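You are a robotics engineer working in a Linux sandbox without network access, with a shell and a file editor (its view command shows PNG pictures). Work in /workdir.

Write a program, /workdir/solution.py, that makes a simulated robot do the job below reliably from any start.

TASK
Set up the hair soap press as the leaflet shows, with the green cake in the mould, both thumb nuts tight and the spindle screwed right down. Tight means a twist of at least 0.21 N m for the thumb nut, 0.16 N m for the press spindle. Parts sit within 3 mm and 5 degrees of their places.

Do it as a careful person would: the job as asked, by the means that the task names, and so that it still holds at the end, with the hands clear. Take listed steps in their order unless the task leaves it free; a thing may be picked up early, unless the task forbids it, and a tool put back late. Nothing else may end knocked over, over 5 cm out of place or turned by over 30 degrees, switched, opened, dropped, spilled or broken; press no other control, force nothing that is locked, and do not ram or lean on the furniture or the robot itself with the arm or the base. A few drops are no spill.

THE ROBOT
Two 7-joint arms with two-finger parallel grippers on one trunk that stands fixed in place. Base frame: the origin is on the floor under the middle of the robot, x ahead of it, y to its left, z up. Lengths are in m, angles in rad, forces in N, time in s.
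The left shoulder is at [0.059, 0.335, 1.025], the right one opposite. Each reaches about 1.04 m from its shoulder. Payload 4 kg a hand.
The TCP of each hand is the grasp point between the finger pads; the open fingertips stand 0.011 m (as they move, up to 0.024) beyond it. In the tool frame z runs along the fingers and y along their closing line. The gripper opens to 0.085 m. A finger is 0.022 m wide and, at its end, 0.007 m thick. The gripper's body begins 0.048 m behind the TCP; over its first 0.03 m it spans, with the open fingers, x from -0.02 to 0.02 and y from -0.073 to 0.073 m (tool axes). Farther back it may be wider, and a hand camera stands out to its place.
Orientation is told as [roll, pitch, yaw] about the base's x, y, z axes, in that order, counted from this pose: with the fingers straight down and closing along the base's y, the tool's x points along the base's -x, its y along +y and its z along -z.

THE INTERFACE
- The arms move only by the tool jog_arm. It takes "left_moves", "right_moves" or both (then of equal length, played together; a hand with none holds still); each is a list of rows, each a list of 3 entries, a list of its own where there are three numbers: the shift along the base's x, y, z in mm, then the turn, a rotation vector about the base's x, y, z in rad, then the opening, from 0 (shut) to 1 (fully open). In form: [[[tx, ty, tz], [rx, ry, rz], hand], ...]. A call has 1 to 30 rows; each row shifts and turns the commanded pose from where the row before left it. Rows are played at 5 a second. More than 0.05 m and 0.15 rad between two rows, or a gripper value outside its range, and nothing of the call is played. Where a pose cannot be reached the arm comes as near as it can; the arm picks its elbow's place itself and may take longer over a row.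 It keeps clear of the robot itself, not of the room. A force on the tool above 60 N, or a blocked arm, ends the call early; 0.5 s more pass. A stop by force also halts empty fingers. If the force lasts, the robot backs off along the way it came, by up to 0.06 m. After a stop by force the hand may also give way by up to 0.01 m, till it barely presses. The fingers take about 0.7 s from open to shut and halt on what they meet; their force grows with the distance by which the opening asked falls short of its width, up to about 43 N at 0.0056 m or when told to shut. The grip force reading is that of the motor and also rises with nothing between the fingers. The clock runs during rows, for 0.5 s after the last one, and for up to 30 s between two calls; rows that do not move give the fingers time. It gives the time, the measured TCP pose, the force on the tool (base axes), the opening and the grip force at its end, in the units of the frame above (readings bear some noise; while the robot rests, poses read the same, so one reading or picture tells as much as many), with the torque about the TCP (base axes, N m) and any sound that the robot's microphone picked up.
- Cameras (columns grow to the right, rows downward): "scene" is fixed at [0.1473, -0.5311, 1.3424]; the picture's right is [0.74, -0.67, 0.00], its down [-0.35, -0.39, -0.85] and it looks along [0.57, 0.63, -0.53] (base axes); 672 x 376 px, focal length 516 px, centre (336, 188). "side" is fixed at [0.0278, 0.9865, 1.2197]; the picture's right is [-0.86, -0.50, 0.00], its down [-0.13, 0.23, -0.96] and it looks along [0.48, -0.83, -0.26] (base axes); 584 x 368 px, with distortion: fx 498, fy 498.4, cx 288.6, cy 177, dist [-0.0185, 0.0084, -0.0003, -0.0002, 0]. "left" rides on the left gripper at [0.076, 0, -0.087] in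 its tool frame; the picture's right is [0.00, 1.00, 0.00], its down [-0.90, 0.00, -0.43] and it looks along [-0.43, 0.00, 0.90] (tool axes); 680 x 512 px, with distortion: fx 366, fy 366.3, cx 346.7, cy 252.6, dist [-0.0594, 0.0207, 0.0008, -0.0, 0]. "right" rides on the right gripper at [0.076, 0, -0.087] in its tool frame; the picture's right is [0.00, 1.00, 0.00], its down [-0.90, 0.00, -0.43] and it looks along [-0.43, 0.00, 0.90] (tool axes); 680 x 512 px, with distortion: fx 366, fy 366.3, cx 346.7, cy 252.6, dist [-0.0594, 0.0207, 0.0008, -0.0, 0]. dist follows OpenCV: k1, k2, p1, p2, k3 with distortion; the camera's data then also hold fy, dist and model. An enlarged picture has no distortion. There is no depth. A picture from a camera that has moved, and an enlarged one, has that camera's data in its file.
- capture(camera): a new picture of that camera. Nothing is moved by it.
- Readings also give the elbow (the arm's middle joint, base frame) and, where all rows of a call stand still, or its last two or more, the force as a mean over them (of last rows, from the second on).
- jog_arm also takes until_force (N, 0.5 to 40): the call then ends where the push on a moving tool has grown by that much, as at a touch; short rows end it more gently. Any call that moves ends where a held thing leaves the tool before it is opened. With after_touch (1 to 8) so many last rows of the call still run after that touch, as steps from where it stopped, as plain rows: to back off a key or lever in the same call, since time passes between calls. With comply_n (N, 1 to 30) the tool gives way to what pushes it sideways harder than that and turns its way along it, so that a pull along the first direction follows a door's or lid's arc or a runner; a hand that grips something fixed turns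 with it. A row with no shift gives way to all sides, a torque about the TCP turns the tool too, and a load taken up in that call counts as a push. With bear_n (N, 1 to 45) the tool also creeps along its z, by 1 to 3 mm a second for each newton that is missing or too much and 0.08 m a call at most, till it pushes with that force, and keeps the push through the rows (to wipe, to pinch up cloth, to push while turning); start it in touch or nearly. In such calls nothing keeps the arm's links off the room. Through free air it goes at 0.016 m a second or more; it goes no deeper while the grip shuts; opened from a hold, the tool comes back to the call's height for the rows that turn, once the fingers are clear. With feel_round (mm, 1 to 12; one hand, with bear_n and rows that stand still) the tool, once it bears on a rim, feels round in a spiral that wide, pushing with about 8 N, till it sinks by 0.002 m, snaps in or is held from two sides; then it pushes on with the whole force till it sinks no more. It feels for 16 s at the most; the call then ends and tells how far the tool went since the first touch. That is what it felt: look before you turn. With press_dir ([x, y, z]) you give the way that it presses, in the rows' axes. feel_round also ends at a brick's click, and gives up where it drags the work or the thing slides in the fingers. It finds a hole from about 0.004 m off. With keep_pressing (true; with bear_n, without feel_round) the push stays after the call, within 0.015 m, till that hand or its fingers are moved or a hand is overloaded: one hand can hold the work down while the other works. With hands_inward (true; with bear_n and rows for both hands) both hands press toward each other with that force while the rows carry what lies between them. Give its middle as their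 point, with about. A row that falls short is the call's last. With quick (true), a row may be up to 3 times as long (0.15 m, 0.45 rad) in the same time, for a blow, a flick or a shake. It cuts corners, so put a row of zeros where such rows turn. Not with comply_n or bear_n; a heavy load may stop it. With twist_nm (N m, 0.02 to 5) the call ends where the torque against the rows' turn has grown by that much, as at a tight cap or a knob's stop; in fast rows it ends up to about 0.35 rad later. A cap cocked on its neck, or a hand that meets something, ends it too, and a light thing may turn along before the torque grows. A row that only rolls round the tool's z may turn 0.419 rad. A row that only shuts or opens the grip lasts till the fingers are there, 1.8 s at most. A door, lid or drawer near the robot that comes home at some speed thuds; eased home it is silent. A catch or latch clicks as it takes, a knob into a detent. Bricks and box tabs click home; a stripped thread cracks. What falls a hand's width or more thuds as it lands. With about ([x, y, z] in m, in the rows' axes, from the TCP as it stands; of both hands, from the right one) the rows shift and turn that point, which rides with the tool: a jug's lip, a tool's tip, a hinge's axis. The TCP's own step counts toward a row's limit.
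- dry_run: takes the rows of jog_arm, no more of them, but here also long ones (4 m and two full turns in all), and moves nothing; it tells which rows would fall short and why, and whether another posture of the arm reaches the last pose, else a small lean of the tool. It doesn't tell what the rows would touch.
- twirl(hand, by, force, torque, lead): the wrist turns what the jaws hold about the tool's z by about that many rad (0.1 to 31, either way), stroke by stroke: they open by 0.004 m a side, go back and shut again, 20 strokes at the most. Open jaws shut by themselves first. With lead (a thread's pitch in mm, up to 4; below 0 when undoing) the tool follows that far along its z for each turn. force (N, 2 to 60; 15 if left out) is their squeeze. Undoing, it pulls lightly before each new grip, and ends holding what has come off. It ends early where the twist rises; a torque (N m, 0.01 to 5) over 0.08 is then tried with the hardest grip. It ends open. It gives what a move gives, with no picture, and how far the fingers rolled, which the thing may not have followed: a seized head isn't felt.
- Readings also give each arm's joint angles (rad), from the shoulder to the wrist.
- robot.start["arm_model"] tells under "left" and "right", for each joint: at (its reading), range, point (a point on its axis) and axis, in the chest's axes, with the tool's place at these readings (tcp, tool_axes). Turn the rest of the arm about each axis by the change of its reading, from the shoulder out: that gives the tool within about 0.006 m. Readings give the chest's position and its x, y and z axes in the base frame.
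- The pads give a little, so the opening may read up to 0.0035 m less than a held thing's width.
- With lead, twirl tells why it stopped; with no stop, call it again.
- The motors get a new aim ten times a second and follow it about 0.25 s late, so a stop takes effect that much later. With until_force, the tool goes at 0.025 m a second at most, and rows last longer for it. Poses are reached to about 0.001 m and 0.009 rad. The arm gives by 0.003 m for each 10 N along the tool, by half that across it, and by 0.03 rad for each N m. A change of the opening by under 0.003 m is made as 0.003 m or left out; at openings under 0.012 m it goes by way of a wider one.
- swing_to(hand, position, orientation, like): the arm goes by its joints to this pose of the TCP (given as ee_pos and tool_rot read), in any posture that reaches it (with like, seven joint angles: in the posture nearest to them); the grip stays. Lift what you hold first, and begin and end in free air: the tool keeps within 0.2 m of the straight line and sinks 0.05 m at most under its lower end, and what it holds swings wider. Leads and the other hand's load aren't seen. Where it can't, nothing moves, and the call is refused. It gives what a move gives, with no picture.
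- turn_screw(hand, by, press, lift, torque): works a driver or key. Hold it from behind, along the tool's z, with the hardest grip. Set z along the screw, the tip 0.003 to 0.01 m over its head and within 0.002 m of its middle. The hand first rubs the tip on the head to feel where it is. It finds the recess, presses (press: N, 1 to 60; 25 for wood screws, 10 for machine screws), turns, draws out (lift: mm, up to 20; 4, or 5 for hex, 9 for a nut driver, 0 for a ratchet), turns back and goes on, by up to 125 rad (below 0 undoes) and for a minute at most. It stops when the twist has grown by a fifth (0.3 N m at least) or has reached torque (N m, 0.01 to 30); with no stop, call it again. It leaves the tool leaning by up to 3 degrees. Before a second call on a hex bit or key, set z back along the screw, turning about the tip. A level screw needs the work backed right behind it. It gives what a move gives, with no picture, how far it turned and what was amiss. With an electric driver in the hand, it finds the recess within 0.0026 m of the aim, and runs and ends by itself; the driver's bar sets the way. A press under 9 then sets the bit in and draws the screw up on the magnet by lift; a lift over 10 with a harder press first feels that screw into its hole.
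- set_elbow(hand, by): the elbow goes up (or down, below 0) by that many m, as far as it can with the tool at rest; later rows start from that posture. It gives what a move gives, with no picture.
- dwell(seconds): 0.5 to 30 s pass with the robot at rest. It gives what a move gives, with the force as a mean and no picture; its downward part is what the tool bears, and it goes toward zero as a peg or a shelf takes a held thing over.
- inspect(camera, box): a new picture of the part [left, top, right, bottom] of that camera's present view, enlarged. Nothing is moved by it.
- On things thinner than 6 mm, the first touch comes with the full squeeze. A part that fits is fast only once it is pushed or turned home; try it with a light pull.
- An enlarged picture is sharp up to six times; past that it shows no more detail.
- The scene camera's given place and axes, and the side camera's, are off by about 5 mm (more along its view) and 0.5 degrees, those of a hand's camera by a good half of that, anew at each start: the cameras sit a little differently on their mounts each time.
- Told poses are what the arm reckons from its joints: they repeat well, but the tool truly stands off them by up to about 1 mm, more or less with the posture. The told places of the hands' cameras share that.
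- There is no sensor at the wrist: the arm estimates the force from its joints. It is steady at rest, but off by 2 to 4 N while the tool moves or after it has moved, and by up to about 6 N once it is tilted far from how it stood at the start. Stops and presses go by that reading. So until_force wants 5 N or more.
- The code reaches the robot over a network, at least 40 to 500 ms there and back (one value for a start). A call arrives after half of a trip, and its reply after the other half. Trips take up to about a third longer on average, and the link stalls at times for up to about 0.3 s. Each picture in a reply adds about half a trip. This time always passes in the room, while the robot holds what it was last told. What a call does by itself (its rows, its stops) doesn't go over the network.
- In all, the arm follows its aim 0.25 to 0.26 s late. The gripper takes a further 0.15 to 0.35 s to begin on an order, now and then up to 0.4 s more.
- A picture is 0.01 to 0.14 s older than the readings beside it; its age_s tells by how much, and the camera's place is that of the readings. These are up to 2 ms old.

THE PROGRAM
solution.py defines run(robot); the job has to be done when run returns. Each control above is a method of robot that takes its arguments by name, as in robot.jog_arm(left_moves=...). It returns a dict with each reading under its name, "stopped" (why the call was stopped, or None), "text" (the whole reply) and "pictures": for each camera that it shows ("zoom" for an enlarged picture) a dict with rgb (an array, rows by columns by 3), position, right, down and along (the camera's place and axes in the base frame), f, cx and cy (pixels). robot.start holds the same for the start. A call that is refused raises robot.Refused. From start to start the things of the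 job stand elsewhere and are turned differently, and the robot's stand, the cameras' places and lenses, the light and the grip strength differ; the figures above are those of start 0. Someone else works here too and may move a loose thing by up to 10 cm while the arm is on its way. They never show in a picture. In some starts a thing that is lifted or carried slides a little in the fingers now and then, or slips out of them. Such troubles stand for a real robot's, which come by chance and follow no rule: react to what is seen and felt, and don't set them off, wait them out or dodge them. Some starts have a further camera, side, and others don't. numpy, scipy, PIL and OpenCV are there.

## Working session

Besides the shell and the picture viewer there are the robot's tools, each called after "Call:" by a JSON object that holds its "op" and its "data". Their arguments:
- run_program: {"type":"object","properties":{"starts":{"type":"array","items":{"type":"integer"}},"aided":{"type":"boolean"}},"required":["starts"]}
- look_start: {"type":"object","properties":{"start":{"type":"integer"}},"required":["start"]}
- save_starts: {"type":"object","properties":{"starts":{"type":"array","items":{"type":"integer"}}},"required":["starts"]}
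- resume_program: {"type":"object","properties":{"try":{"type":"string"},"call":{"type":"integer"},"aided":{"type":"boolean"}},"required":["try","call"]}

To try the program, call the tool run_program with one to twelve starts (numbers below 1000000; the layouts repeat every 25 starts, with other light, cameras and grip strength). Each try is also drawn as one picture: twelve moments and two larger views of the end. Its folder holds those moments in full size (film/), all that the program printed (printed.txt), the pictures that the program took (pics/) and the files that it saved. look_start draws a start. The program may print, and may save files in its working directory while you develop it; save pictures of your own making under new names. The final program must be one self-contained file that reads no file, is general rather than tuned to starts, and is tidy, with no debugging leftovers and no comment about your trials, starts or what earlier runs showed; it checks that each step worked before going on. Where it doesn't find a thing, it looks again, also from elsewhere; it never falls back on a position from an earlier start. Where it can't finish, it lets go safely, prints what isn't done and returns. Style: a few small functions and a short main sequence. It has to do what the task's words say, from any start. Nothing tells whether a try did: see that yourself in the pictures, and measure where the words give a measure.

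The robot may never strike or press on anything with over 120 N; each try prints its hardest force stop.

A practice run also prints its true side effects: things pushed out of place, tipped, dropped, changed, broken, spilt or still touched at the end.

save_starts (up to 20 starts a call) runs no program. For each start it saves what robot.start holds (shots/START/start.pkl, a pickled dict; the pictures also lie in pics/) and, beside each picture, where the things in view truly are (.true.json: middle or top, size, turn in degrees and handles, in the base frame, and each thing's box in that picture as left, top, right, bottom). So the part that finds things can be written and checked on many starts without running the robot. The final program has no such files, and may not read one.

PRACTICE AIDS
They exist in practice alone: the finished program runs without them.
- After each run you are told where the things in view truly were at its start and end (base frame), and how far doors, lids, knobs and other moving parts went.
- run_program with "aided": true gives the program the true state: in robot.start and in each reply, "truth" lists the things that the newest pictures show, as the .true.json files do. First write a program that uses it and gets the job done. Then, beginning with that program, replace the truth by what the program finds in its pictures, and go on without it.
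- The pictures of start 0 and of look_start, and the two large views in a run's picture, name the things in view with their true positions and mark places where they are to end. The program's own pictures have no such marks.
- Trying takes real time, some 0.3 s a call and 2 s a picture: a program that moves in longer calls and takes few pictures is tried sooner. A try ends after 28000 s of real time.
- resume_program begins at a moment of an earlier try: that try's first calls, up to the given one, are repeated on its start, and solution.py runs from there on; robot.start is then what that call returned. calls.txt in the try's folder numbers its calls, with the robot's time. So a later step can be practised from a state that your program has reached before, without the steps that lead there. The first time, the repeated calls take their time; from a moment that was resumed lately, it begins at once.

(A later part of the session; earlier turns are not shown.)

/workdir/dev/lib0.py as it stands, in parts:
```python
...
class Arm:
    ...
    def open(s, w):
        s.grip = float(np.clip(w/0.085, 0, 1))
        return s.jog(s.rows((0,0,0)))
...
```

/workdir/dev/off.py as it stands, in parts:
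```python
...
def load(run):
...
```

View /tmp/m.jpg

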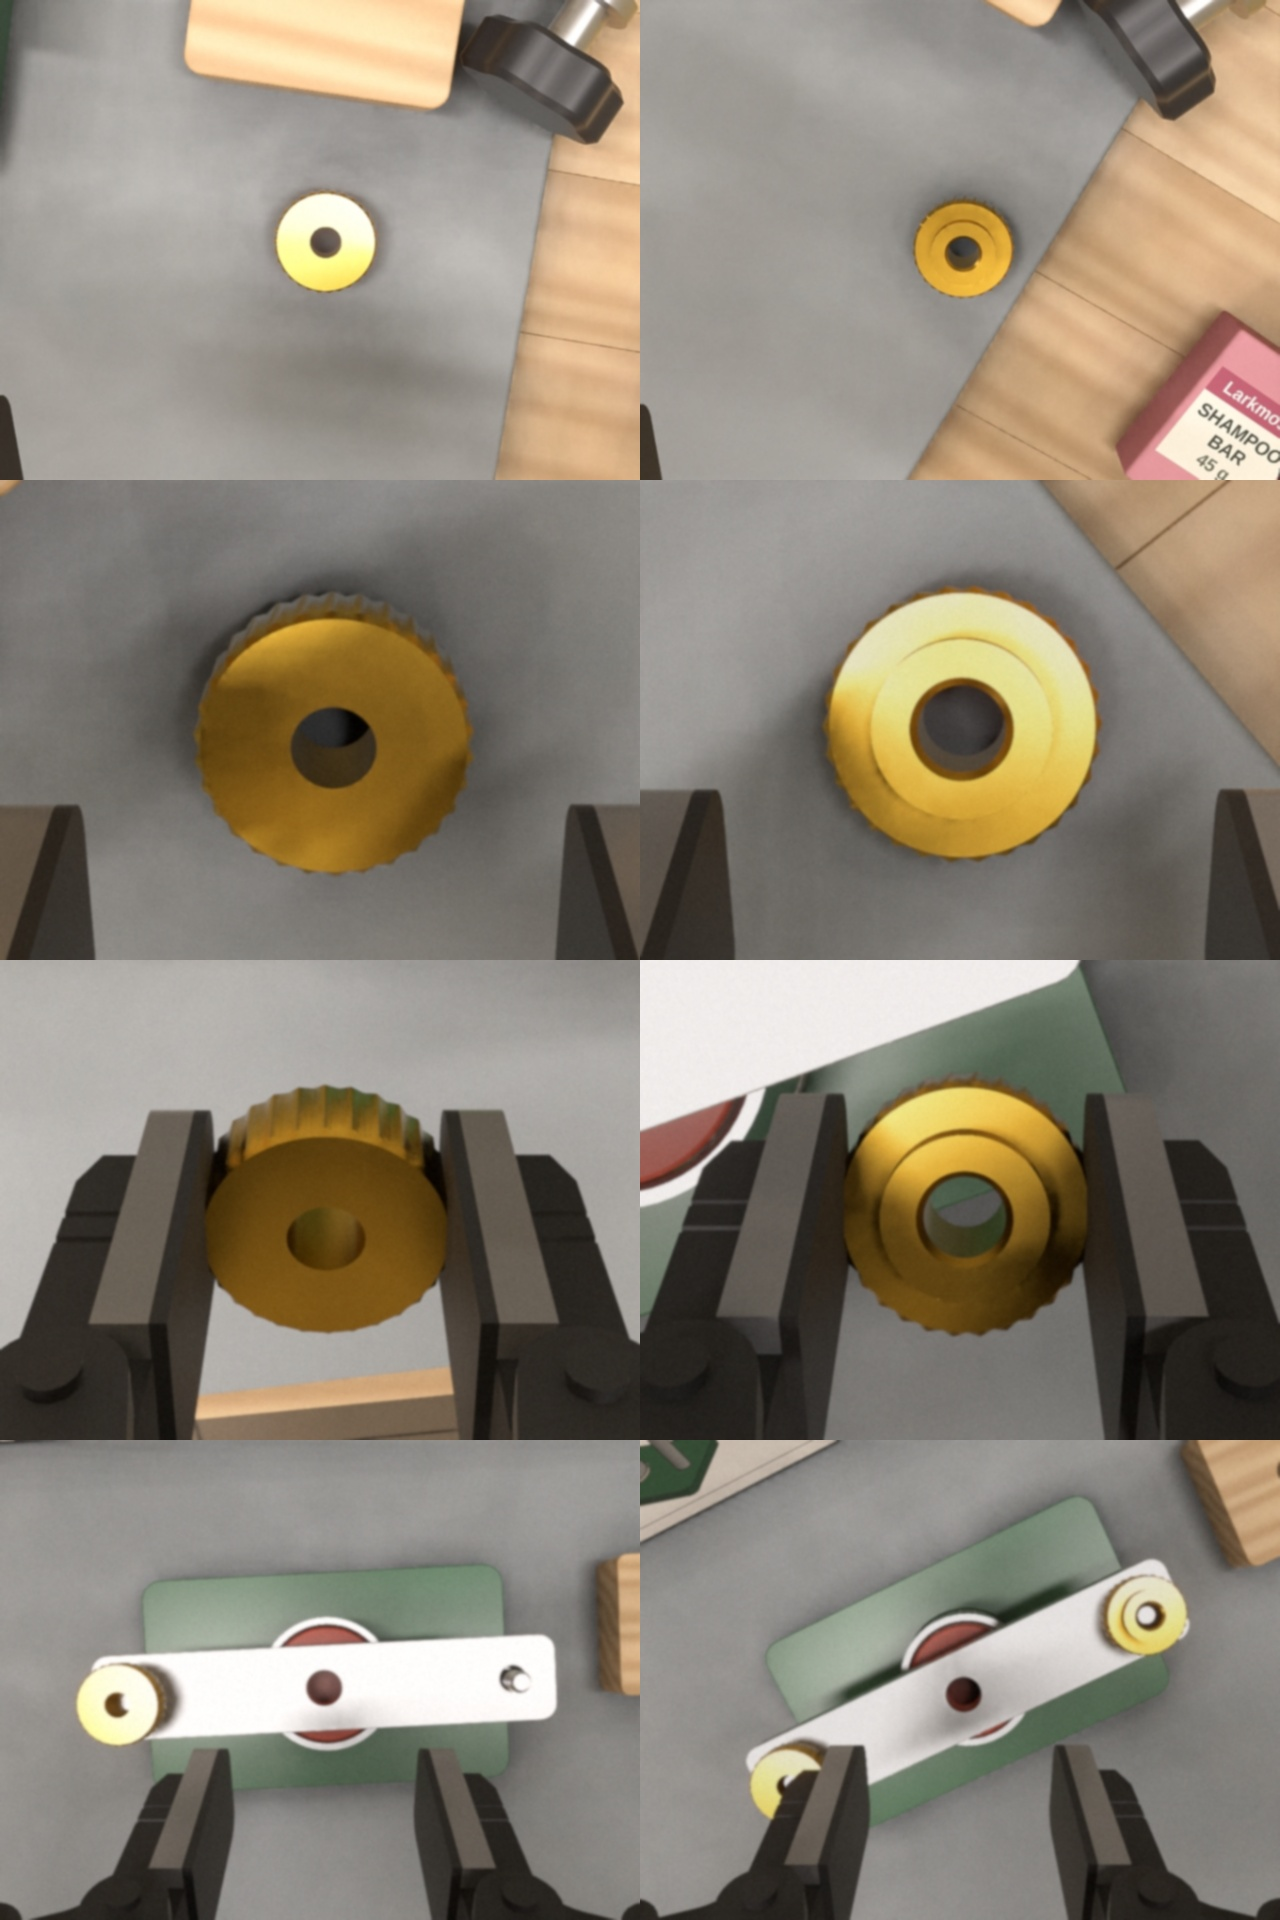

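```bash
cd /workdir; for d in runs/0[2-4]*; do n=$(grep -c "left the tool" $d/printed.txt 2>/dev/null); c=$(grep -c "^width" $d/printed.txt 2>/dev/null); if [ "${c:-0}" -gt 0 ]; then echo "$d picks=$c slipouts=$n"; fi; done; grep -B3 -A3 "left the tool" runs/0[23]*/printed.txt runs/040*/printed.txt | cut -c1-220 | grep -v "survey\|neighbour" | head -120
```

```text
runs/022_start8 picks=1 slipouts=0
runs/026_start0 picks=7 slipouts=0
runs/026_start3 picks=5 slipouts=0
runs/026_start8 picks=5 slipouts=0
runs/027_start8 picks=2 slipouts=0
runs/028_start3 picks=6 slipouts=0
runs/028_start8 picks=8 slipouts=0
runs/030_start0 picks=9 slipouts=0
runs/030_start1 picks=8 slipouts=0
runs/030_start3 picks=1 slipouts=0
runs/031_start0 picks=1 slipouts=0
runs/032_start3 picks=8 slipouts=0
runs/032_start4 picks=11 slipouts=3
runs/032_start5 picks=8 slipouts=0
runs/034_start3 picks=1 slipouts=0
runs/035_start4 picks=2 slipouts=1
runs/036_start5 picks=1 slipouts=0
runs/037_start2 picks=8 slipouts=0
runs/037_start6 picks=2 slipouts=2
runs/037_start7 picks=8 slipouts=0
runs/037_start9 picks=8 slipouts=0
runs/038_start6 picks=8 slipouts=0
runs/039_start10 picks=8 slipouts=0
runs/039_start11 picks=8 slipouts=0
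runs/039_start12 picks=9 slipouts=0
runs/039_start2 picks=8 slipouts=0
runs/040_start29 picks=8 slipouts=0
runs/040_start31 picks=11 slipouts=3
runs/040_start4 picks=10 slipouts=6
runs/040_start6 picks=8 slipouts=0
runs/032_start4/printed.txt-base press base 0.71 [720 136 809] tilt 0.0 err [ 2.1 -0.6  1.4] tilt 0 rel [ 0.1 -0.6  1.5] yaw 0.72
runs/032_start4/printed.txt-again 1.00 flower die 0.47 [545 359 763] tilt 5.6 err [1.5 0.7 0.3] tilt 0 rel [1.  0.1 0.1] yaw -0.03
runs/032_start4/printed.txt-width 0.0481 tool error [-0.07  0.51  3.07] grip 42.9
runs/032_start4/printed.txt:   [stop 36] stopped in row 3 (left hand): the held thing left the tool; the commanded pose is now the measured one
runs/032_start4/printed.txt-Trouble: the left arm was stopped on its way.
runs/032_start4/printed.txt-base press base 0.61 [720 136 811] tilt 0.0 err [ 1.9 -0.9  2.5] tilt 0 rel [-0.2  0.3  1.1] yaw 0.39
runs/032_start4/printed.txt-ON PRESS flower die 0.18 [719 135 780] tilt 0.0 err [ 175.4 -217.7   17. ] tilt 0 rel [-0.8  0.5 14.4] yaw 1.37
--
runs/032_start4/printed.txt-plan thumb nut cost 0.24 left grip 1 lean 12 [ -6.34 -10.19   0.47]
runs/032_start4/printed.txt-again 1.00 thumb nut 0.54 [669 -54 763] tilt 0.0 err [ 1.6 -1.2  2.3] tilt 0 rel [ 0.2 -0.  -0. ] yaw 0.09
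runs/032_start4/printed.txt-width 0.0281 tool error [ 1.   -0.14  0.84] grip 43.0
runs/032_start4/printed.txt:   [stop 341] stopped in row 5 (left hand): the held thing left the tool; the commanded pose is now the measured one
runs/032_start4/printed.txt-Trouble: the left arm was stopped on its way.
runs/032_start4/printed.txt-base press base 0.43 [719 136 808] tilt 0.0 err [-0.1 -0.8 -0.2] tilt 0 rel [-0.1  0.3 -0.7] yaw -0.11
runs/032_start4/printed.txt-ON PRESS thumb nut 0.24 [723  65 855] tilt 27.0 err [   5.8 -142.3   -4.7] tilt 0 rel [-73.6  -4.8  95. ] yaw 0.53
--
runs/032_start4/printed.txt-base press base 0.40 [719 137 808] tilt 0.0 err [ 0.8 -0.2 -0. ] tilt 0 rel [ 0.2  1.2 -2.6] yaw -0.77
runs/032_start4/printed.txt-again 1.00 press spindle 0.46 [ 738 -110  773] tilt 89.6 err [ 1.2  0.6 -1.7] tilt 90 rel [-0.2 -0.2 -0.2] yaw -0.01
runs/032_start4/printed.txt-width 0.0421 tool error [ 0.22 -0.1   0.32] grip 42.6
runs/032_start4/printed.txt:   [stop 501] stopped in row 5 (right hand): the held thing left the tool; the commanded pose is now the measured one
runs/032_start4/printed.txt-Trouble: the right arm was stopped on its way.
runs/032_start4/printed.txt-base press base 0.44 [719 137 808] tilt 0.0 err [ 0.5 -0.4 -0.3] tilt 0 rel [-0.2  0.3 -0.3] yaw 0.09
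runs/032_start4/printed.txt-ON PRESS press spindle 0.08 [715 139 877] tilt 27.4 err [-27.7 238.4 107.8] tilt 65 rel [12.3 -4.9 98.9] yaw -66.05
--
runs/035_start4/printed.txt-base press base 0.45 [719 137 808] tilt 0.0 err [ 1.1 -0.4 -0.1] tilt 0 rel [ 0.6 -0.1 -0.1] yaw 0.15
runs/035_start4/printed.txt-again 0.88 press spindle 0.33 [ 737 -111  774] tilt 89.5 err [ 0.1  0.1 -1.2] tilt 90 rel [0.2 0.3 0.5] yaw 0.00
runs/035_start4/printed.txt-width 0.0159 tool error [-0.65  0.36 -0.14] grip 43.3
runs/035_start4/printed.txt:   [stop 38] stopped in row 5 (right hand): the held thing left the tool; the commanded pose is now the measured one
runs/035_start4/printed.txt-Trouble: the right arm was stopped on its way.
runs/035_start4/printed.txt-base press base 0.45 [719 137 808] tilt 0.0 err [ 0.7 -0.4 -0.2] tilt 0 rel [ 0.   0.4 -0.1] yaw 0.05
runs/035_start4/printed.txt-ON PRESS press spindle 0.08 [708 130 884] tilt 0.0 err [-31.2 240.9 116.2] tilt 62 rel [ -6.5  11.  103.2] yaw -71.93
--
runs/037_start6/printed.txt-again 1.00 flower die 0.67 [641 109 764] tilt 0.0 err [ 0.6 -0.5  0.6] tilt 0 rel [ 0.3  0.3 -0. ] yaw -0.92
runs/037_start6/printed.txt-width 0.0485 tool error [-0.25 -0.63  1.15] grip 21.7
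runs/037_start6/printed.txt-put cost 0.32 [ -7.72  -9.19 -10.81]
runs/037_start6/printed.txt:   [stop 78] stopped in row 6 (left hand): the held thing left the tool; the commanded pose is now the measured one
runs/037_start6/printed.txt-   [78 jog_arm] heard: thud
runs/037_start6/printed.txt-Trouble: the left arm was stopped on its way.
runs/037_start6/printed.txt-base press base 0.57 [708 -28 808] tilt 0.0 err [ 0.1 -0.9 -0. ] tilt 0 rel [-0.5 -0.1  1. ] yaw 0.04
--
runs/037_start6/printed.txt-load load 0.64 shift [ 0.02 -0.06  0.33] tilt [ 0.07 -0.1   0.05] width 0.0488  TRUE [0.63 0.99 0.06] tilt 1 vs 0.1
runs/037_start6/printed.txt-near press base 0.82 [708 -27 808] tilt 0.0 err [-0.4  0.5 -0.4] tilt 0 rel [-0.2 -0.1  0. ] yaw 0.00
runs/037_start6/printed.txt-put cost 0.04 [  0.05 -36.1  -25.3 ]
runs/037_start6/printed.txt:   [stop 127] stopped in row 8 (right hand): the held thing left the tool; the commanded pose is now the measured one
runs/037_start6/printed.txt-   [127 jog_arm] heard: thud
runs/037_start6/printed.txt-Trouble: the right arm was stopped on its way.
runs/037_start6/printed.txt-base press base 0.66 [707 -26 807] tilt 0.0 err [-0.7  0.6 -0.5] tilt 0 rel [ 0.2  0.3 -0.2] yaw -0.00
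--
runs/040_start31/printed.txt-plan soap cake cost 0.47 left grip 1 lean 12 [ -2.16 -11.8    3.76]
runs/040_start31/printed.txt-again 1.00 soap cake 0.66 [648 188 765] tilt 0.0 err [ 1.1 -0.2 -0.1] tilt 0 rel [ 0.   0.4 -0. ] yaw -0.52
runs/040_start31/printed.txt-width 0.0432 tool error [ 0.13 -0.06  0.16] grip 22.8
runs/040_start31/printed.txt:   [stop 92] stopped in row 5 (left hand): the held thing left the tool; the commanded pose is now the measured one
runs/040_start31/printed.txt-Trouble: the left arm was stopped on its way.
runs/040_start31/printed.txt-base press base 0.57 [708 -28 809] tilt 0.0 err [ 0.5 -0.9  1.3] tilt 0 rel [-0.5 -0.1  0.2] yaw 0.03
runs/040_start31/printed.txt-ON PRESS soap cake 0.25 [708 -28 782] tilt 0.0 err [  61.4 -217.1   17.2] tilt 0 rel [-0.2  0.1 16.7] yaw -0.05
--
runs/040_start31/printed.txt-plan press piston cost 0.48 left grip 2 lean 24 [ -2.98 -23.81   3.26]
runs/040_start31/printed.txt-again 0.83 press piston 0.66 [719 215 770] tilt 0.0 err [ 1.  -0.3 -0.4] tilt 0 rel [ 0.3 -0.1 -0. ] yaw -0.00
runs/040_start31/printed.txt-width 0.0221 tool error [0.46 0.04 0.68] grip 23.0
runs/040_start31/printed.txt:   [stop 152] stopped in row 5 (left hand): the held thing left the tool; the commanded pose is now the measured one
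runs/040_start31/printed.txt-Trouble: the left arm was stopped on its way.
runs/040_start31/printed.txt-base press base 0.60 [709 -28 808] tilt 0.0 err [ 0.5 -0.8  0.3] tilt 0 rel [-0.6 -0.  -0.2] yaw 0.03
runs/040_start31/printed.txt-ON PRESS press piston 0.22 [708 -25 826] tilt 28.5 err [  -9.8 -255.6   57.8] tilt 21 rel [-4.1  0.1 57.8] yaw 0.91
--
runs/040_start31/printed.txt-again 1.00 press piston 0.67 [719 230 767] tilt 20.6 err [ 0.5 -0.6 -1.1] tilt 21 rel [0.  0.4 0.1] yaw 2.56
runs/040_start31/printed.txt-width 0.0221 tool error [-0.23 -0.16 -0.06] grip 22.7
runs/040_start31/printed.txt-put cost 0.45 [ -5.98 -10.4   -0.62]
runs/040_start31/printed.txt:   [stop 191] stopped in row 11 (left hand): the held thing left the tool; the commanded pose is now the measured one
runs/040_start31/printed.txt-   [191 jog_arm] heard: thud
runs/040_start31/printed.txt-Trouble: the left arm was stopped on its way.
runs/040_start31/printed.txt-base press base 0.63 [708 -28 809] tilt 0.0 err [ 0.4 -1.   0.9] tilt 0 rel [-0.5 -0.4  0.6] yaw 0.13
--
runs/040_start4/printed.txt-plan flower die cost 0.29 left grip 1 lean 12 [ -6.47 -10.11 -15.91]
runs/040_start4/printed.txt-again 1.00 flower die 0.67 [720 135 774] tilt 0.0 err [ 1.1 -0.6  2. ] tilt 0 rel [ 0.1 -0.1 -0. ] yaw 0.55
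runs/040_start4/printed.txt-width 0.0483 tool error [0.19 0.18 1.03] grip 42.8
runs/040_start4/printed.txt:   [stop 58] stopped in row 5 (left hand): the held thing left the tool; the commanded pose is now the measured one
runs/040_start4/printed.txt-Trouble: the left arm was stopped on its way.
runs/040_start4/printed.txt-base press base 0.66 [720 135 810] tilt 0.0 err [ 1.8 -1.6  1.7] tilt 0 rel [-0.7 -0.2 -0.7] yaw 0.10
runs/040_start4/printed.txt-ON PRESS flower die 0.72 [719 135 774] tilt 0.0 err [ 0.9 -1.5  1.8] tilt 0 rel [0.1 1.  9. ] yaw -0.34
--
runs/040_start4/printed.txt-plan soap cake cost 0.24 left grip 1 lean 12 [-27.11 -12.82  -2.63]
runs/040_start4/printed.txt-again 1.00 soap cake 0.60 [656 390 764] tilt 27.7 err [ 1.5  0.4 -0.2] tilt 27 rel [ 0.7 -0.3  0.4] yaw -0.69
runs/040_start4/printed.txt-width 0.0435 tool error [ 0.09  0.35 -0.58] grip 42.7
runs/040_start4/printed.txt:   [stop 97] stopped in row 5 (left hand): the held thing left the tool; the commanded pose is now the measured one
runs/040_start4/printed.txt-Trouble: the left arm was stopped on its way.
runs/040_start4/printed.txt-base press base 0.48 [720 136 810] tilt 0.0 err [ 2.  -1.2  1.9] tilt 0 rel [-0.2 -0.5  0.3] yaw 0.30
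runs/040_start4/printed.txt-ON PRESS soap cake 0.25 [721 134 786] tilt 0.0 err [  67.1 -257.6   22.7] tilt 24 rel [-1.4 -1.  19.5] yaw 0.91
--
runs/040_start4/printed.txt-again 1.00 thumb nut 0.56 [668 -54 762] tilt 0.0 err [ 1.5 -0.9  0.6] tilt 0 rel [-0.1 -0.8  0. ] yaw 0.17
runs/040_start4/printed.txt-width 0.0281 tool error [ 0.58 -0.39  0.23] grip 42.6
runs/040_start4/printed.txt-put cost 0.00 [ -3.85 -11.37   3.21]
runs/040_start4/printed.txt:   [stop 344] stopped in row 5 (left hand): the held thing left the tool; the commanded pose is now the measured one
runs/040_start4/printed.txt-   [344 jog_arm] heard: thud
runs/040_start4/printed.txt-Trouble: the left arm was stopped on its way.
runs/040_start4/printed.txt-base press base 0.39 [721 137 809] tilt 0.0 err [2.3 0.5 0.8] tilt 0 rel [ 1.1 -0.   0.1] yaw 0.01
--
runs/040_start4/printed.txt-=== checkpoint 8t calls 450 time 1102.7 real 721 cpu 203
runs/040_start4/printed.txt-strokes left lean 24 [ 48.05 -91.95]
runs/040_start4/printed.txt-base press base 0.47 [719 136 809] tilt 0.0 err [0.5 0.1 1.4] tilt 0 rel [0.4 0.2 1. ] yaw 0.14
runs/040_start4/printed.txt:   [stop 458] stopped in row 2 (left hand): the held thing left the tool; the commanded pose is now the measured one
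runs/040_start4/printed.txt-Trouble: the fingers did not close on the thumb nut.
--
runs/040_start4/printed.txt-strokes left lean 24 [ 48.08 -91.92]
runs/040_start4/printed.txt-base press base 0.48 [721 136 809] tilt 0.0 err [1.9 0.4 1.2] tilt 0 rel [ 0.2 -1.2  1.4] yaw 0.36
runs/040_start4/printed.txt:   [stop 533] stopped in row 2 (left hand): the held thing left the tool; the commanded pose is now the measured one
runs/040_start4/printed.txt-Trouble: the fingers did not close on the thumb nut.
--
runs/040_start4/printed.txt-strokes right lean 24 [ 81.37 -18.63]
runs/040_start4/printed.txt-base press base 0.44 [719 137 808] tilt 0.0 err [0.1 0.7 0.1] tilt 0 rel [ 0.   0.3 -2. ] yaw -0.00
runs/040_start4/printed.txt:   [stop 558] stopped in row 2 (right hand): the held thing left the tool; the commanded pose is now the measured one
runs/040_start4/printed.txt-Trouble: the fingers did not close on the thumb nut.
```

```bash
cd /workdir; cat dev/sum.sh; for s in 6 29 31; do echo "#### $s"; dev/sum.sh 040_start$s | cut -c1-200; done
```

```text
#!/bin/bash
# short digest of runs
for d in "$@"; do echo "#### $d"; awk '
/^  stroke/ {s=s" "$2($4==1?"!":""); next}
/the torque grew/ {next}
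/joints/ {j++; if (j<3) print substr($0,1,130); next}
/^base|^survey|^put cost|neighbour|^calibrated|^measure|^again|^near|^width|^load|^PUT|^ON PRESS/ {if (ENVIRON["V"]) {if (s) print "strokes"s; s=""; print substr($0,1,130)}; next}
{if (s) print "strokes"s; s=""; print substr($0,1,($1=="TRUE"?330:150))}' /workdir/runs/$d/printed.txt; done
#### 6
#### 040_start6
=== checkpoint 1 calls 20 time 36.3 real 92 cpu 41
plan flower die cost 0.25 right grip 1 lean 12 [ 8.44 -8.53  0.29]
plan flower die cost 0.25 right grip 1 lean 12 [ 7.77 -9.14 -4.14]
=== checkpoint 2 calls 54 time 138.2 real 143 cpu 49
plan mould ring cost 0.51 left grip 2 lean 24 [ -7.99 -22.63  -1.8 ]
=== checkpoint 3 calls 82 time 195.6 real 175 cpu 54
plan soap cake cost 0.46 left grip 1 lean 12 [ -2.37 -11.76   2.74]
=== checkpoint 4 calls 104 time 239.8 real 200 cpu 59
plan press piston cost 0.48 left grip 2 lean 24 [ -5.61 -23.34  -3.18]
=== checkpoint 5 calls 128 time 285.0 real 229 cpu 64
TRUE {'base': [[0.0, 0.0, 0.0, 0]], 'die': [[-1.0, -1.0, -36.0, 0]], 'ring': [[0.0, -1.0, -15.0, 0]], 'cake': [[-1.0, 1.0, -16.0, 0]], 'piston': [[0.0, -1.0, 11.0, 0]], 'board': [[65.0, 0.0, -59.0, 0]
plan press bridge cost 0.95 right grip 2 lean 24 [24.   -0.35 56.75]
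=== checkpoint 6 calls 156 time 344.2 real 265 cpu 69
plan thumb nut cost 0.24 left grip 1 lean 12 [-8.65 -8.31 -4.35]
plan thumb nut cost 0.24 left grip 1 lean 12 [-7.61 -9.28  2.47]
=== checkpoint 7t calls 188 time 409.5 real 305 cpu 79
strokes left lean 12 [ 45.68 -94.32]
strokes 140 140 140 140 140 140 140 140 140 140 140 140 140 140 140 140 140 117! 140 140 140 140 29! 140 140 140 140 140 140 140 14! 7! 29! 13!
=== checkpoint 7 calls 336 time 843.0 real 537 cpu 82
plan thumb nut cost 0.24 right grip 1 lean 12 [  2.47 -11.74   3.45]
=== checkpoint 8t calls 364 time 899.4 real 571 cpu 89
strokes right lean 0 [ 90.14 -49.86]
strokes 140 140 140 140 140 140 140 140 140 140 140 140 140 140 140 140 140 140 140 140 140 140 140 66! 140 140 140 140 140 50 29! 4! 4!
=== checkpoint 8 calls 508 time 1327.7 real 808 cpu 93
plan press spindle cost 1.44 left grip 2 lean 24 [  -4.99  -42.05 -123.53]
plan press spindle cost 1.45 left grip 2 lean 24 [  -4.97  -41.79 -124.23]
=== checkpoint 9t calls 539 time 1419.7 real 879 cpu 122
TRUE {'base': [[0.0, 0.0, 0.0, 0]], 'die': [[0.0, 0.0, -36.0, 0]], 'ring': [[0.0, -1.0, -15.0, 0]], 'cake': [[0.0, 1.0, -16.0, 0]], 'piston': [[1.0, 0.0, 11.0, 0]], 'bridge': [[1.0, 0.0, 38.0, 0]], 'n
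strokes right lean 12 [ 85.25 -34.75]
strokes 120 120 120 120 120 120 120 120 120 120 120 120 120 120 120 120 120 114! 11! 13! 12! 2! 1! 5! 1!
=== checkpoint 9 calls 655 time 1723.6 real 1042 cpu 126
TRUE {'base': [[0.0, 0.0, 0.0, 0]], 'die': [[0.0, 0.0, -36.0, 0]], 'ring': [[0.0, 0.0, -15.0, 0]], 'cake': [[0.0, 1.0, -16.0, 0]], 'piston': [[1.0, 0.0, 11.0, 0]], 'bridge': [[1.0, 0.0, 38.0, 0]], 'nu
#### 29
#### 040_start29
=== checkpoint 1 calls 20 time 35.9 real 98 cpu 41
plan flower die cost 0.27 left grip 1 lean 12 [  1.1  -11.95   1.5 ]
=== checkpoint 2 calls 48 time 123.6 real 141 cpu 47
plan mould ring cost 0.27 left grip 1 lean 12 [ -0.08 -12.     2.66]
=== checkpoint 3 calls 70 time 167.5 real 165 cpu 51
plan soap cake cost 0.24 left grip 1 lean 12 [-26.13 -12.29  -4.61]
=== checkpoint 4 calls 92 time 211.6 real 190 cpu 56
plan press piston cost 0.24 left grip 1 lean 12 [-17.07 -12.59  -2.91]
=== checkpoint 5 calls 114 time 254.9 real 215 cpu 61
TRUE {'base': [[0.0, 0.0, 0.0, 0]], 'die': [[1.0, -1.0, -36.0, 0]], 'ring': [[1.0, -1.0, -15.0, 0]], 'cake': [[1.0, 1.0, -16.0, 0]], 'piston': [[1.0, -2.0, 11.0, 0]], 'board': [[65.0, 1.0, -59.0, 0]]}
plan press bridge cost 0.87 left grip 1 lean 12 [-12.    -0.24 -69.06]
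=== checkpoint 6 calls 136 time 298.4 real 243 cpu 65
plan thumb nut cost 0.00 left grip 0 lean 0 [-0.  -0.   2.9]
plan thumb nut cost 0.00 left grip 0 lean 0 [ 0.   -0.   -2.49]
=== checkpoint 7t calls 166 time 364.7 real 285 cpu 77
strokes left lean 0 [ 59.59 -80.41]
strokes 140 140 140 140 140 140 140 140 140 140 140 140 140 140 140 94! 140 140 125! 13! 13! 10! 3! 6! 4! 5!
=== checkpoint 7 calls 282 time 663.7 real 442 cpu 80
plan thumb nut cost 0.24 left grip 1 lean 12 [-6.76 -9.91 -2.06]
plan thumb nut cost 0.24 left grip 1 lean 12 [ -6.45 -10.12  -0.33]
=== checkpoint 8t calls 312 time 726.1 real 477 cpu 90
strokes left lean 12 [ 48.38 -91.62]
strokes 140 140 140 140 140 140 140 140 140 140 140 140 140 140 140 80! 16! 13! 16! 9! 7! 8! 5!
=== checkpoint 8 calls 416 time 999.4 real 622 cpu 93
plan press spindle cost 2.70 left grip 20 lean 30 [ -5.5  -65.78  -9.71]
plan press spindle cost 2.63 left grip 20 lean 30 [ -7.2  -63.85  -7.2 ]
=== checkpoint 9t calls 447 time 1085.2 real 671 cpu 107
TRUE {'base': [[0.0, 0.0, 0.0, 0]], 'die': [[1.0, -1.0, -36.0, 0]], 'ring': [[0.0, -1.0, -15.0, 0]], 'cake': [[1.0, 1.0, -16.0, 0]], 'piston': [[0.0, -2.0, 11.0, 0]], 'bridge': [[1.0, 0.0, 38.0, 0]], 
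strokes left lean 0 [ 53.85 -86.15]
strokes 140 140 140 140 140 140 140 140 140 140 140 140 140 140 140 58! 3! 5! 6! 1! 0! 2! 1!
=== checkpoint 9 calls 553 time 1354.2 real 809 cpu 111
TRUE {'base': [[0.0, 0.0, 0.0, 0]], 'die': [[1.0, -1.0, -36.0, 0]], 'ring': [[1.0, -1.0, -15.0, 0]], 'cake': [[1.0, 1.0, -16.0, 0]], 'piston': [[1.0, -2.0, 11.0, 0]], 'bridge': [[1.0, 0.0, 38.0, 0]], 
#### 31
#### 040_start31
=== checkpoint 1 calls 20 time 37.8 real 99 cpu 41
plan flower die cost 0.25 right grip 1 lean 12 [ 8.76 -8.2   2.5 ]
plan flower die cost 0.25 right grip 1 lean 12 [ 7.69 -9.21 -4.57]
=== checkpoint 2 calls 54 time 142.0 real 149 cpu 49
plan mould ring cost 0.51 left grip 2 lean 24 [ -7.93 -22.65  -1.65]
=== checkpoint 3 calls 82 time 201.4 real 181 cpu 54
plan soap cake cost 0.47 left grip 1 lean 12 [ -2.16 -11.8    3.76]
   [stop 92] stopped in row 5 (left hand): the held thing left the tool; the commanded pose is now the measured one
Trouble: the left arm was stopped on its way.
Trouble: the soap cake is not on the press.
plan soap cake cost 0.48 left grip 2 lean 24 [ -7.55 -22.78  -4.37]
=== checkpoint 4 calls 142 time 352.9 real 286 cpu 95
plan press piston cost 0.48 left grip 2 lean 24 [ -2.98 -23.81   3.26]
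   [stop 152] stopped in row 5 (left hand): the held thing left the tool; the commanded pose is now the measured one
Trouble: the left arm was stopped on its way.
Trouble: the press piston is not on the press.
plan press piston cost 0.51 left grip 1 lean 12 [-23.12 -12.39  -3.09]
   [stop 191] stopped in row 11 (left hand): the held thing left the tool; the commanded pose is now the measured one
   [191 jog_arm] heard: thud
Trouble: the left arm was stopped on its way.
Trouble: the press piston is not on the press.
plan press piston cost 0.49 right grip 2 lean 24 [ 10.78 -21.44  -7.66]
plan press piston cost 0.49 right grip 2 lean 24 [  9.24 -22.15 -11.8 ]
=== checkpoint 5 calls 247 time 619.6 real 455 cpu 165
TRUE {'base': [[0.0, 0.0, 0.0, 0]], 'die': [[0.0, 0.0, -36.0, 0]], 'ring': [[0.0, -1.0, -15.0, 0]], 'cake': [[-1.0, 1.0, -16.0, 0]], 'piston': [[0.0, 0.0, 11.0, 0]], 'board': [[65.0, 0.0, -59.0, 0]]}
plan press bridge cost 0.95 right grip 2 lean 24 [24.   -0.43 56.59]
=== checkpoint 6 calls 269 time 665.7 real 479 cpu 169
plan thumb nut cost 0.24 left grip 1 lean 12 [-8.5  -8.47 -3.31]
plan thumb nut cost 0.24 left grip 1 lean 12 [-8.43 -8.54 -2.78]
=== checkpoint 7t calls 301 time 736.6 real 515 cpu 178
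strokes left lean 12 [ 45.72 -94.28]
strokes 140 140 140 140 140 140 140 140 140 140 140 140 140 140 140 140 140 140 140 140 140 140 140 29! 140 140 140 116! 140 140 50 12! 7! 32!
=== checkpoint 7 calls 449 time 1194.2 real 761 cpu 181
plan thumb nut cost 0.24 right grip 1 lean 12 [  1.11 -11.95  -3.14]
=== checkpoint 8t calls 477 time 1256.2 real 801 cpu 189
strokes right lean 0 [ 90.07 -49.93]
strokes 140 140 140 140 140 140 140 140 140 140 140 140 140 140 43! 140 140 22! 67! 140 140 140 140 16! 20! 140 140 140 140 140 140 140 24! 3! 21! 4! 3!
=== checkpoint 8 calls 637 time 1723.9 real 1075 cpu 194
plan press spindle cost 1.44 left grip 2 lean 24 [  -5.38  -42.12 -123.36]
plan press spindle cost 1.44 left grip 2 lean 24 [  -5.55  -41.03 -123.6 ]
   [653 joints left] [0.97 1.03 0.02 1.22 0.98 0.6  1.19] elbow [0.269, 0.037, 1.243]
   [655 joints left] [0.94 1.09 0.02 1.15 0.98 0.58 1.2 ] elbow [0.2849, 0.0312, 1.218]
=== checkpoint 9t calls 668 time 1817.7 real 1139 cpu 222
TRUE {'base': [[0.0, 0.0, 0.0, 0]], 'die': [[0.0, 0.0, -36.0, 0]], 'ring': [[0.0, -1.0, -15.0, 0]], 'cake': [[0.0, 1.0, -16.0, 0]], 'piston': [[1.0, 0.0, 11.0, 0]], 'bridge': [[1.0, -1.0, 38.0, 0]], '
strokes right lean 12 [ 85.16 -34.84]
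strokes 120 120 120 120 120 120 120 120 120 120 120 98! 120 120 120 120 120 120 22! 12! 13! 11! 1! 1! 1! 1!
=== checkpoint 9 calls 788 time 2140.1 real 1319 cpu 229
TRUE {'base': [[0.0, 0.0, 0.0, 0]], 'die': [[0.0, 0.0, -36.0, 0]], 'ring': [[0.0, -1.0, -15.0, 0]], 'cake': [[0.0, 1.0, -16.0, 0]], 'piston': [[0.0, 0.0, 11.0, 0]], 'bridge': [[1.0, -1.0, 38.0, 0]], '
```

```bash
cd /workdir; cat dev/yaws.py; python3 dev/yaws.py 040_start6 040_start29 040_start31 039_start2 039_start10 039_start11 039_start12; nproc; free -g; python3 - <<'E'
import pickle
d=pickle.load(open('/workdir/runs/040_start4/k087_measure.pkl','rb'))[-1]
for k,v in d.items():
    if 'mailer' not in k: print(k,v)
E
cat dev/r4.py dev/build.sh dev/final.sh
```

```text
import pickle,glob,sys,numpy as np,re
for d in sys.argv[1:]:
    print('##',d, 'grip', re.findall(r'grip (\d+\.\d)', open(f'/workdir/runs/{d}/printed.txt').read())[:12]); hist={}
    for f in sorted(glob.glob(f'/workdir/runs/{d}/k*_press.pkl')):
        T=pickle.load(open(f,'rb'))[-1]
        if 'press base' not in T: continue
        b=np.array(T['press base'][0]['centre'])
        for n in ('thumb nut','press spindle'):
            for t in T.get(n,[]):
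                c=(np.array(t['centre'])-b)*1000
                if c[2]>45 and np.hypot(*c[:2])<80:
                    key=n[-3:]+('' if n[0]=='p' else '+' if c[1]>0 else '-'); e=(round(c[2]),t['yaw']-T['press base'][0]['yaw'])
                    if hist.setdefault(key,[e])[-1]!=e: hist[key].append(e)
    for k,h in hist.items(): print('  ',k,[(z,int((h[0][1]-y+180)%360-180)) for z,y in h])
## 040_start6 grip ['21.5', '21.9', '21.4', '21.9', '22.1', '21.8', '22.2', '21.6']
   nut+ [(59, 0), (52, 22)]
   nut- [(59, 0), (52, 23)]
   dle [(64, 0), (54, -8)]
## 040_start29 grip ['31.5', '31.3', '31.7', '32.6', '31.8', '32.0', '31.9', '31.5']
   nut+ [(59, 0), (52, 23)]
   nut- [(59, 0), (52, 17)]
   dle [(64, 0), (54, -2)]
## 040_start31 grip ['23.1', '22.5', '22.8', '22.5', '23.0', '22.7', '22.4', '22.7', '22.8', '22.4', '22.4']
   nut+ [(59, 0), (52, 25)]
   nut- [(59, 0), (52, 25)]
   dle [(64, 0), (54, -3)]
## 039_start2 grip ['29.7', '29.9', '30.0', '29.9', '29.7', '29.5', '30.0', '29.8']
   nut+ [(59, 0), (52, 26), (52, 25)]
   nut- [(59, 0), (52, 27)]
   dle [(64, 0), (54, -5)]
## 039_start10 grip ['37.1', '36.1', '36.1', '37.0', '36.7', '36.8', '36.6', '36.8']
   nut+ [(59, 0), (52, 30), (52, 34), (52, 33)]
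   nut- [(59, 0), (52, 28)]
   dle [(64, 0), (54, -6)]
## 039_start11 grip ['25.1', '24.9', '24.9', '24.4', '25.1', '24.7', '24.9', '24.6']
   nut+ [(59, 0), (52, 24), (52, 23)]
   nut- [(59, 0), (52, 22)]
   dle [(64, 0), (54, -4)]
## 039_start12 grip ['35.9', '34.8', '35.4', '36.0', '36.0', '35.5', '35.5', '35.5', '35.7']
   nut+ [(59, 0), (59, -2), (52, 24)]
   nut- [(59, 0), (52, 26)]
   dle [(64, 0), (54, -3)]
2
               total        used        free      shared  buff/cache   available
Mem:               3           0           3           0           0           3
Swap:              0           0           0
press base [{'name': 'press base', 'centre': [0.719, 0.136, 0.808], 'size': [0.184, 0.11, 0.108], 'yaw': -89.0, 'tilt': 0, 'foot_top_z': [0.754, 0.862]}]
flower die [{'name': 'flower die', 'centre': [0.719, 0.136, 0.772], 'size': [0.059, 0.059, 0.018], 'yaw': -24.0, 'tilt': 0, 'foot_top_z': [0.763, 0.781]}]
mould ring [{'name': 'mould ring', 'centre': [0.719, 0.136, 0.793], 'size': [0.058, 0.058, 0.044], 'yaw': -123.0, 'tilt': 0, 'foot_top_z': [0.771, 0.815]}]
soap cake [{'name': 'soap cake', 'centre': [0.718, 0.137, 0.792], 'size': [0.045, 0.045, 0.022], 'yaw': 173.0, 'tilt': 0, 'foot_top_z': [0.781, 0.803]}]
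press piston [{'name': 'press piston', 'centre': [0.719, 0.136, 0.819], 'size': [0.049, 0.049, 0.032], 'yaw': -116.0, 'tilt': 0, 'foot_top_z': [0.803, 0.835]}]
press bridge [{'name': 'press bridge', 'centre': [0.72, 0.137, 0.846], 'size': [0.172, 0.032, 0.014], 'yaw': -89.0, 'tilt': 0, 'foot_top_z': [0.839, 0.853]}]
thumb nut [{'name': 'thumb nut', 'centre': [0.718, 0.206, 0.86], 'size': [0.028, 0.028, 0.014], 'yaw': -47.0, 'tilt': 0, 'foot_top_z': [0.853, 0.867]}, {'name': 'thumb nut', 'centre': [0.646, -0.092, 0.761], 'size': [0.028, 0.028, 0.014], 'yaw': 82.0, 'tilt': 180, 'foot_top_z': [0.754, 0.768]}]
press spindle [{'name': 'press spindle', 'centre': [0.738, -0.109, 0.775], 'size': [0.042, 0.042, 0.054], 'yaw': 67.0, 'tilt': 90, 'foot_top_z': [0.753, 0.798]}]
shampoo bar [{'name': 'shampoo bar', 'centre': [0.638, -0.19, 0.755], 'size': [0.04, 0.056, 0.02], 'yaw': -94.0, 'tilt': 0, 'foot_top_z': [0.745, 0.765]}]
parts stand [{'name': 'parts stand', 'centre': [0.742, -0.043, 0.766], 'size': [0.07, 0.07, 0.025], 'yaw': -89.0, 'tilt': 0, 'foot_top_z': [0.754, 0.779]}]
hair oil carton [{'name': 'hair oil carton', 'centre': [0.758, -0.185, 0.756], 'size': [0.024, 0.072, 0.022], 'yaw': -94.0, 'tilt': 0, 'foot_top_z': [0.745, 0.767]}]
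work board [{'name': 'work board', 'centre': [0.784, 0.138, 0.749], 'size': [0.5, 0.53, 0.009], 'yaw': -89.0, 'tilt': 0, 'foot_top_z': [0.745, 0.754]}]
leaflet [{'name': 'leaflet', 'centre': [0.947, 0.141, 0.887], 'size': [0.42, 0.193, 0.265], 'yaw': -89.0, 'tilt': 0, 'foot_top_z': [0.754, 1.019]}]

_run = run
def run(robot):
    if robot.start["time"] < 1:
        return _run(robot)
    bench, robot = resumed(robot, "/workdir/runs/037_start6/state1.pkl")
    bench.survey()
    work(bench, robot, 0)
#!/bin/bash
cd /workdir; cat src/[a-z]_*.py "$@" > solution.py; python3 -c "import ast;ast.parse(open('solution.py').read())" && wc -l solution.py
#!/bin/bash
cd /workdir; cat src/[a-z]_*.py | grep -v '# dev$' > solution.py; python3 -c "import ast;ast.parse(open('solution.py').read())" && wc -l solution.py
awk 'length>120 {print FILENAME": "FNR": "length}' solution.py
```

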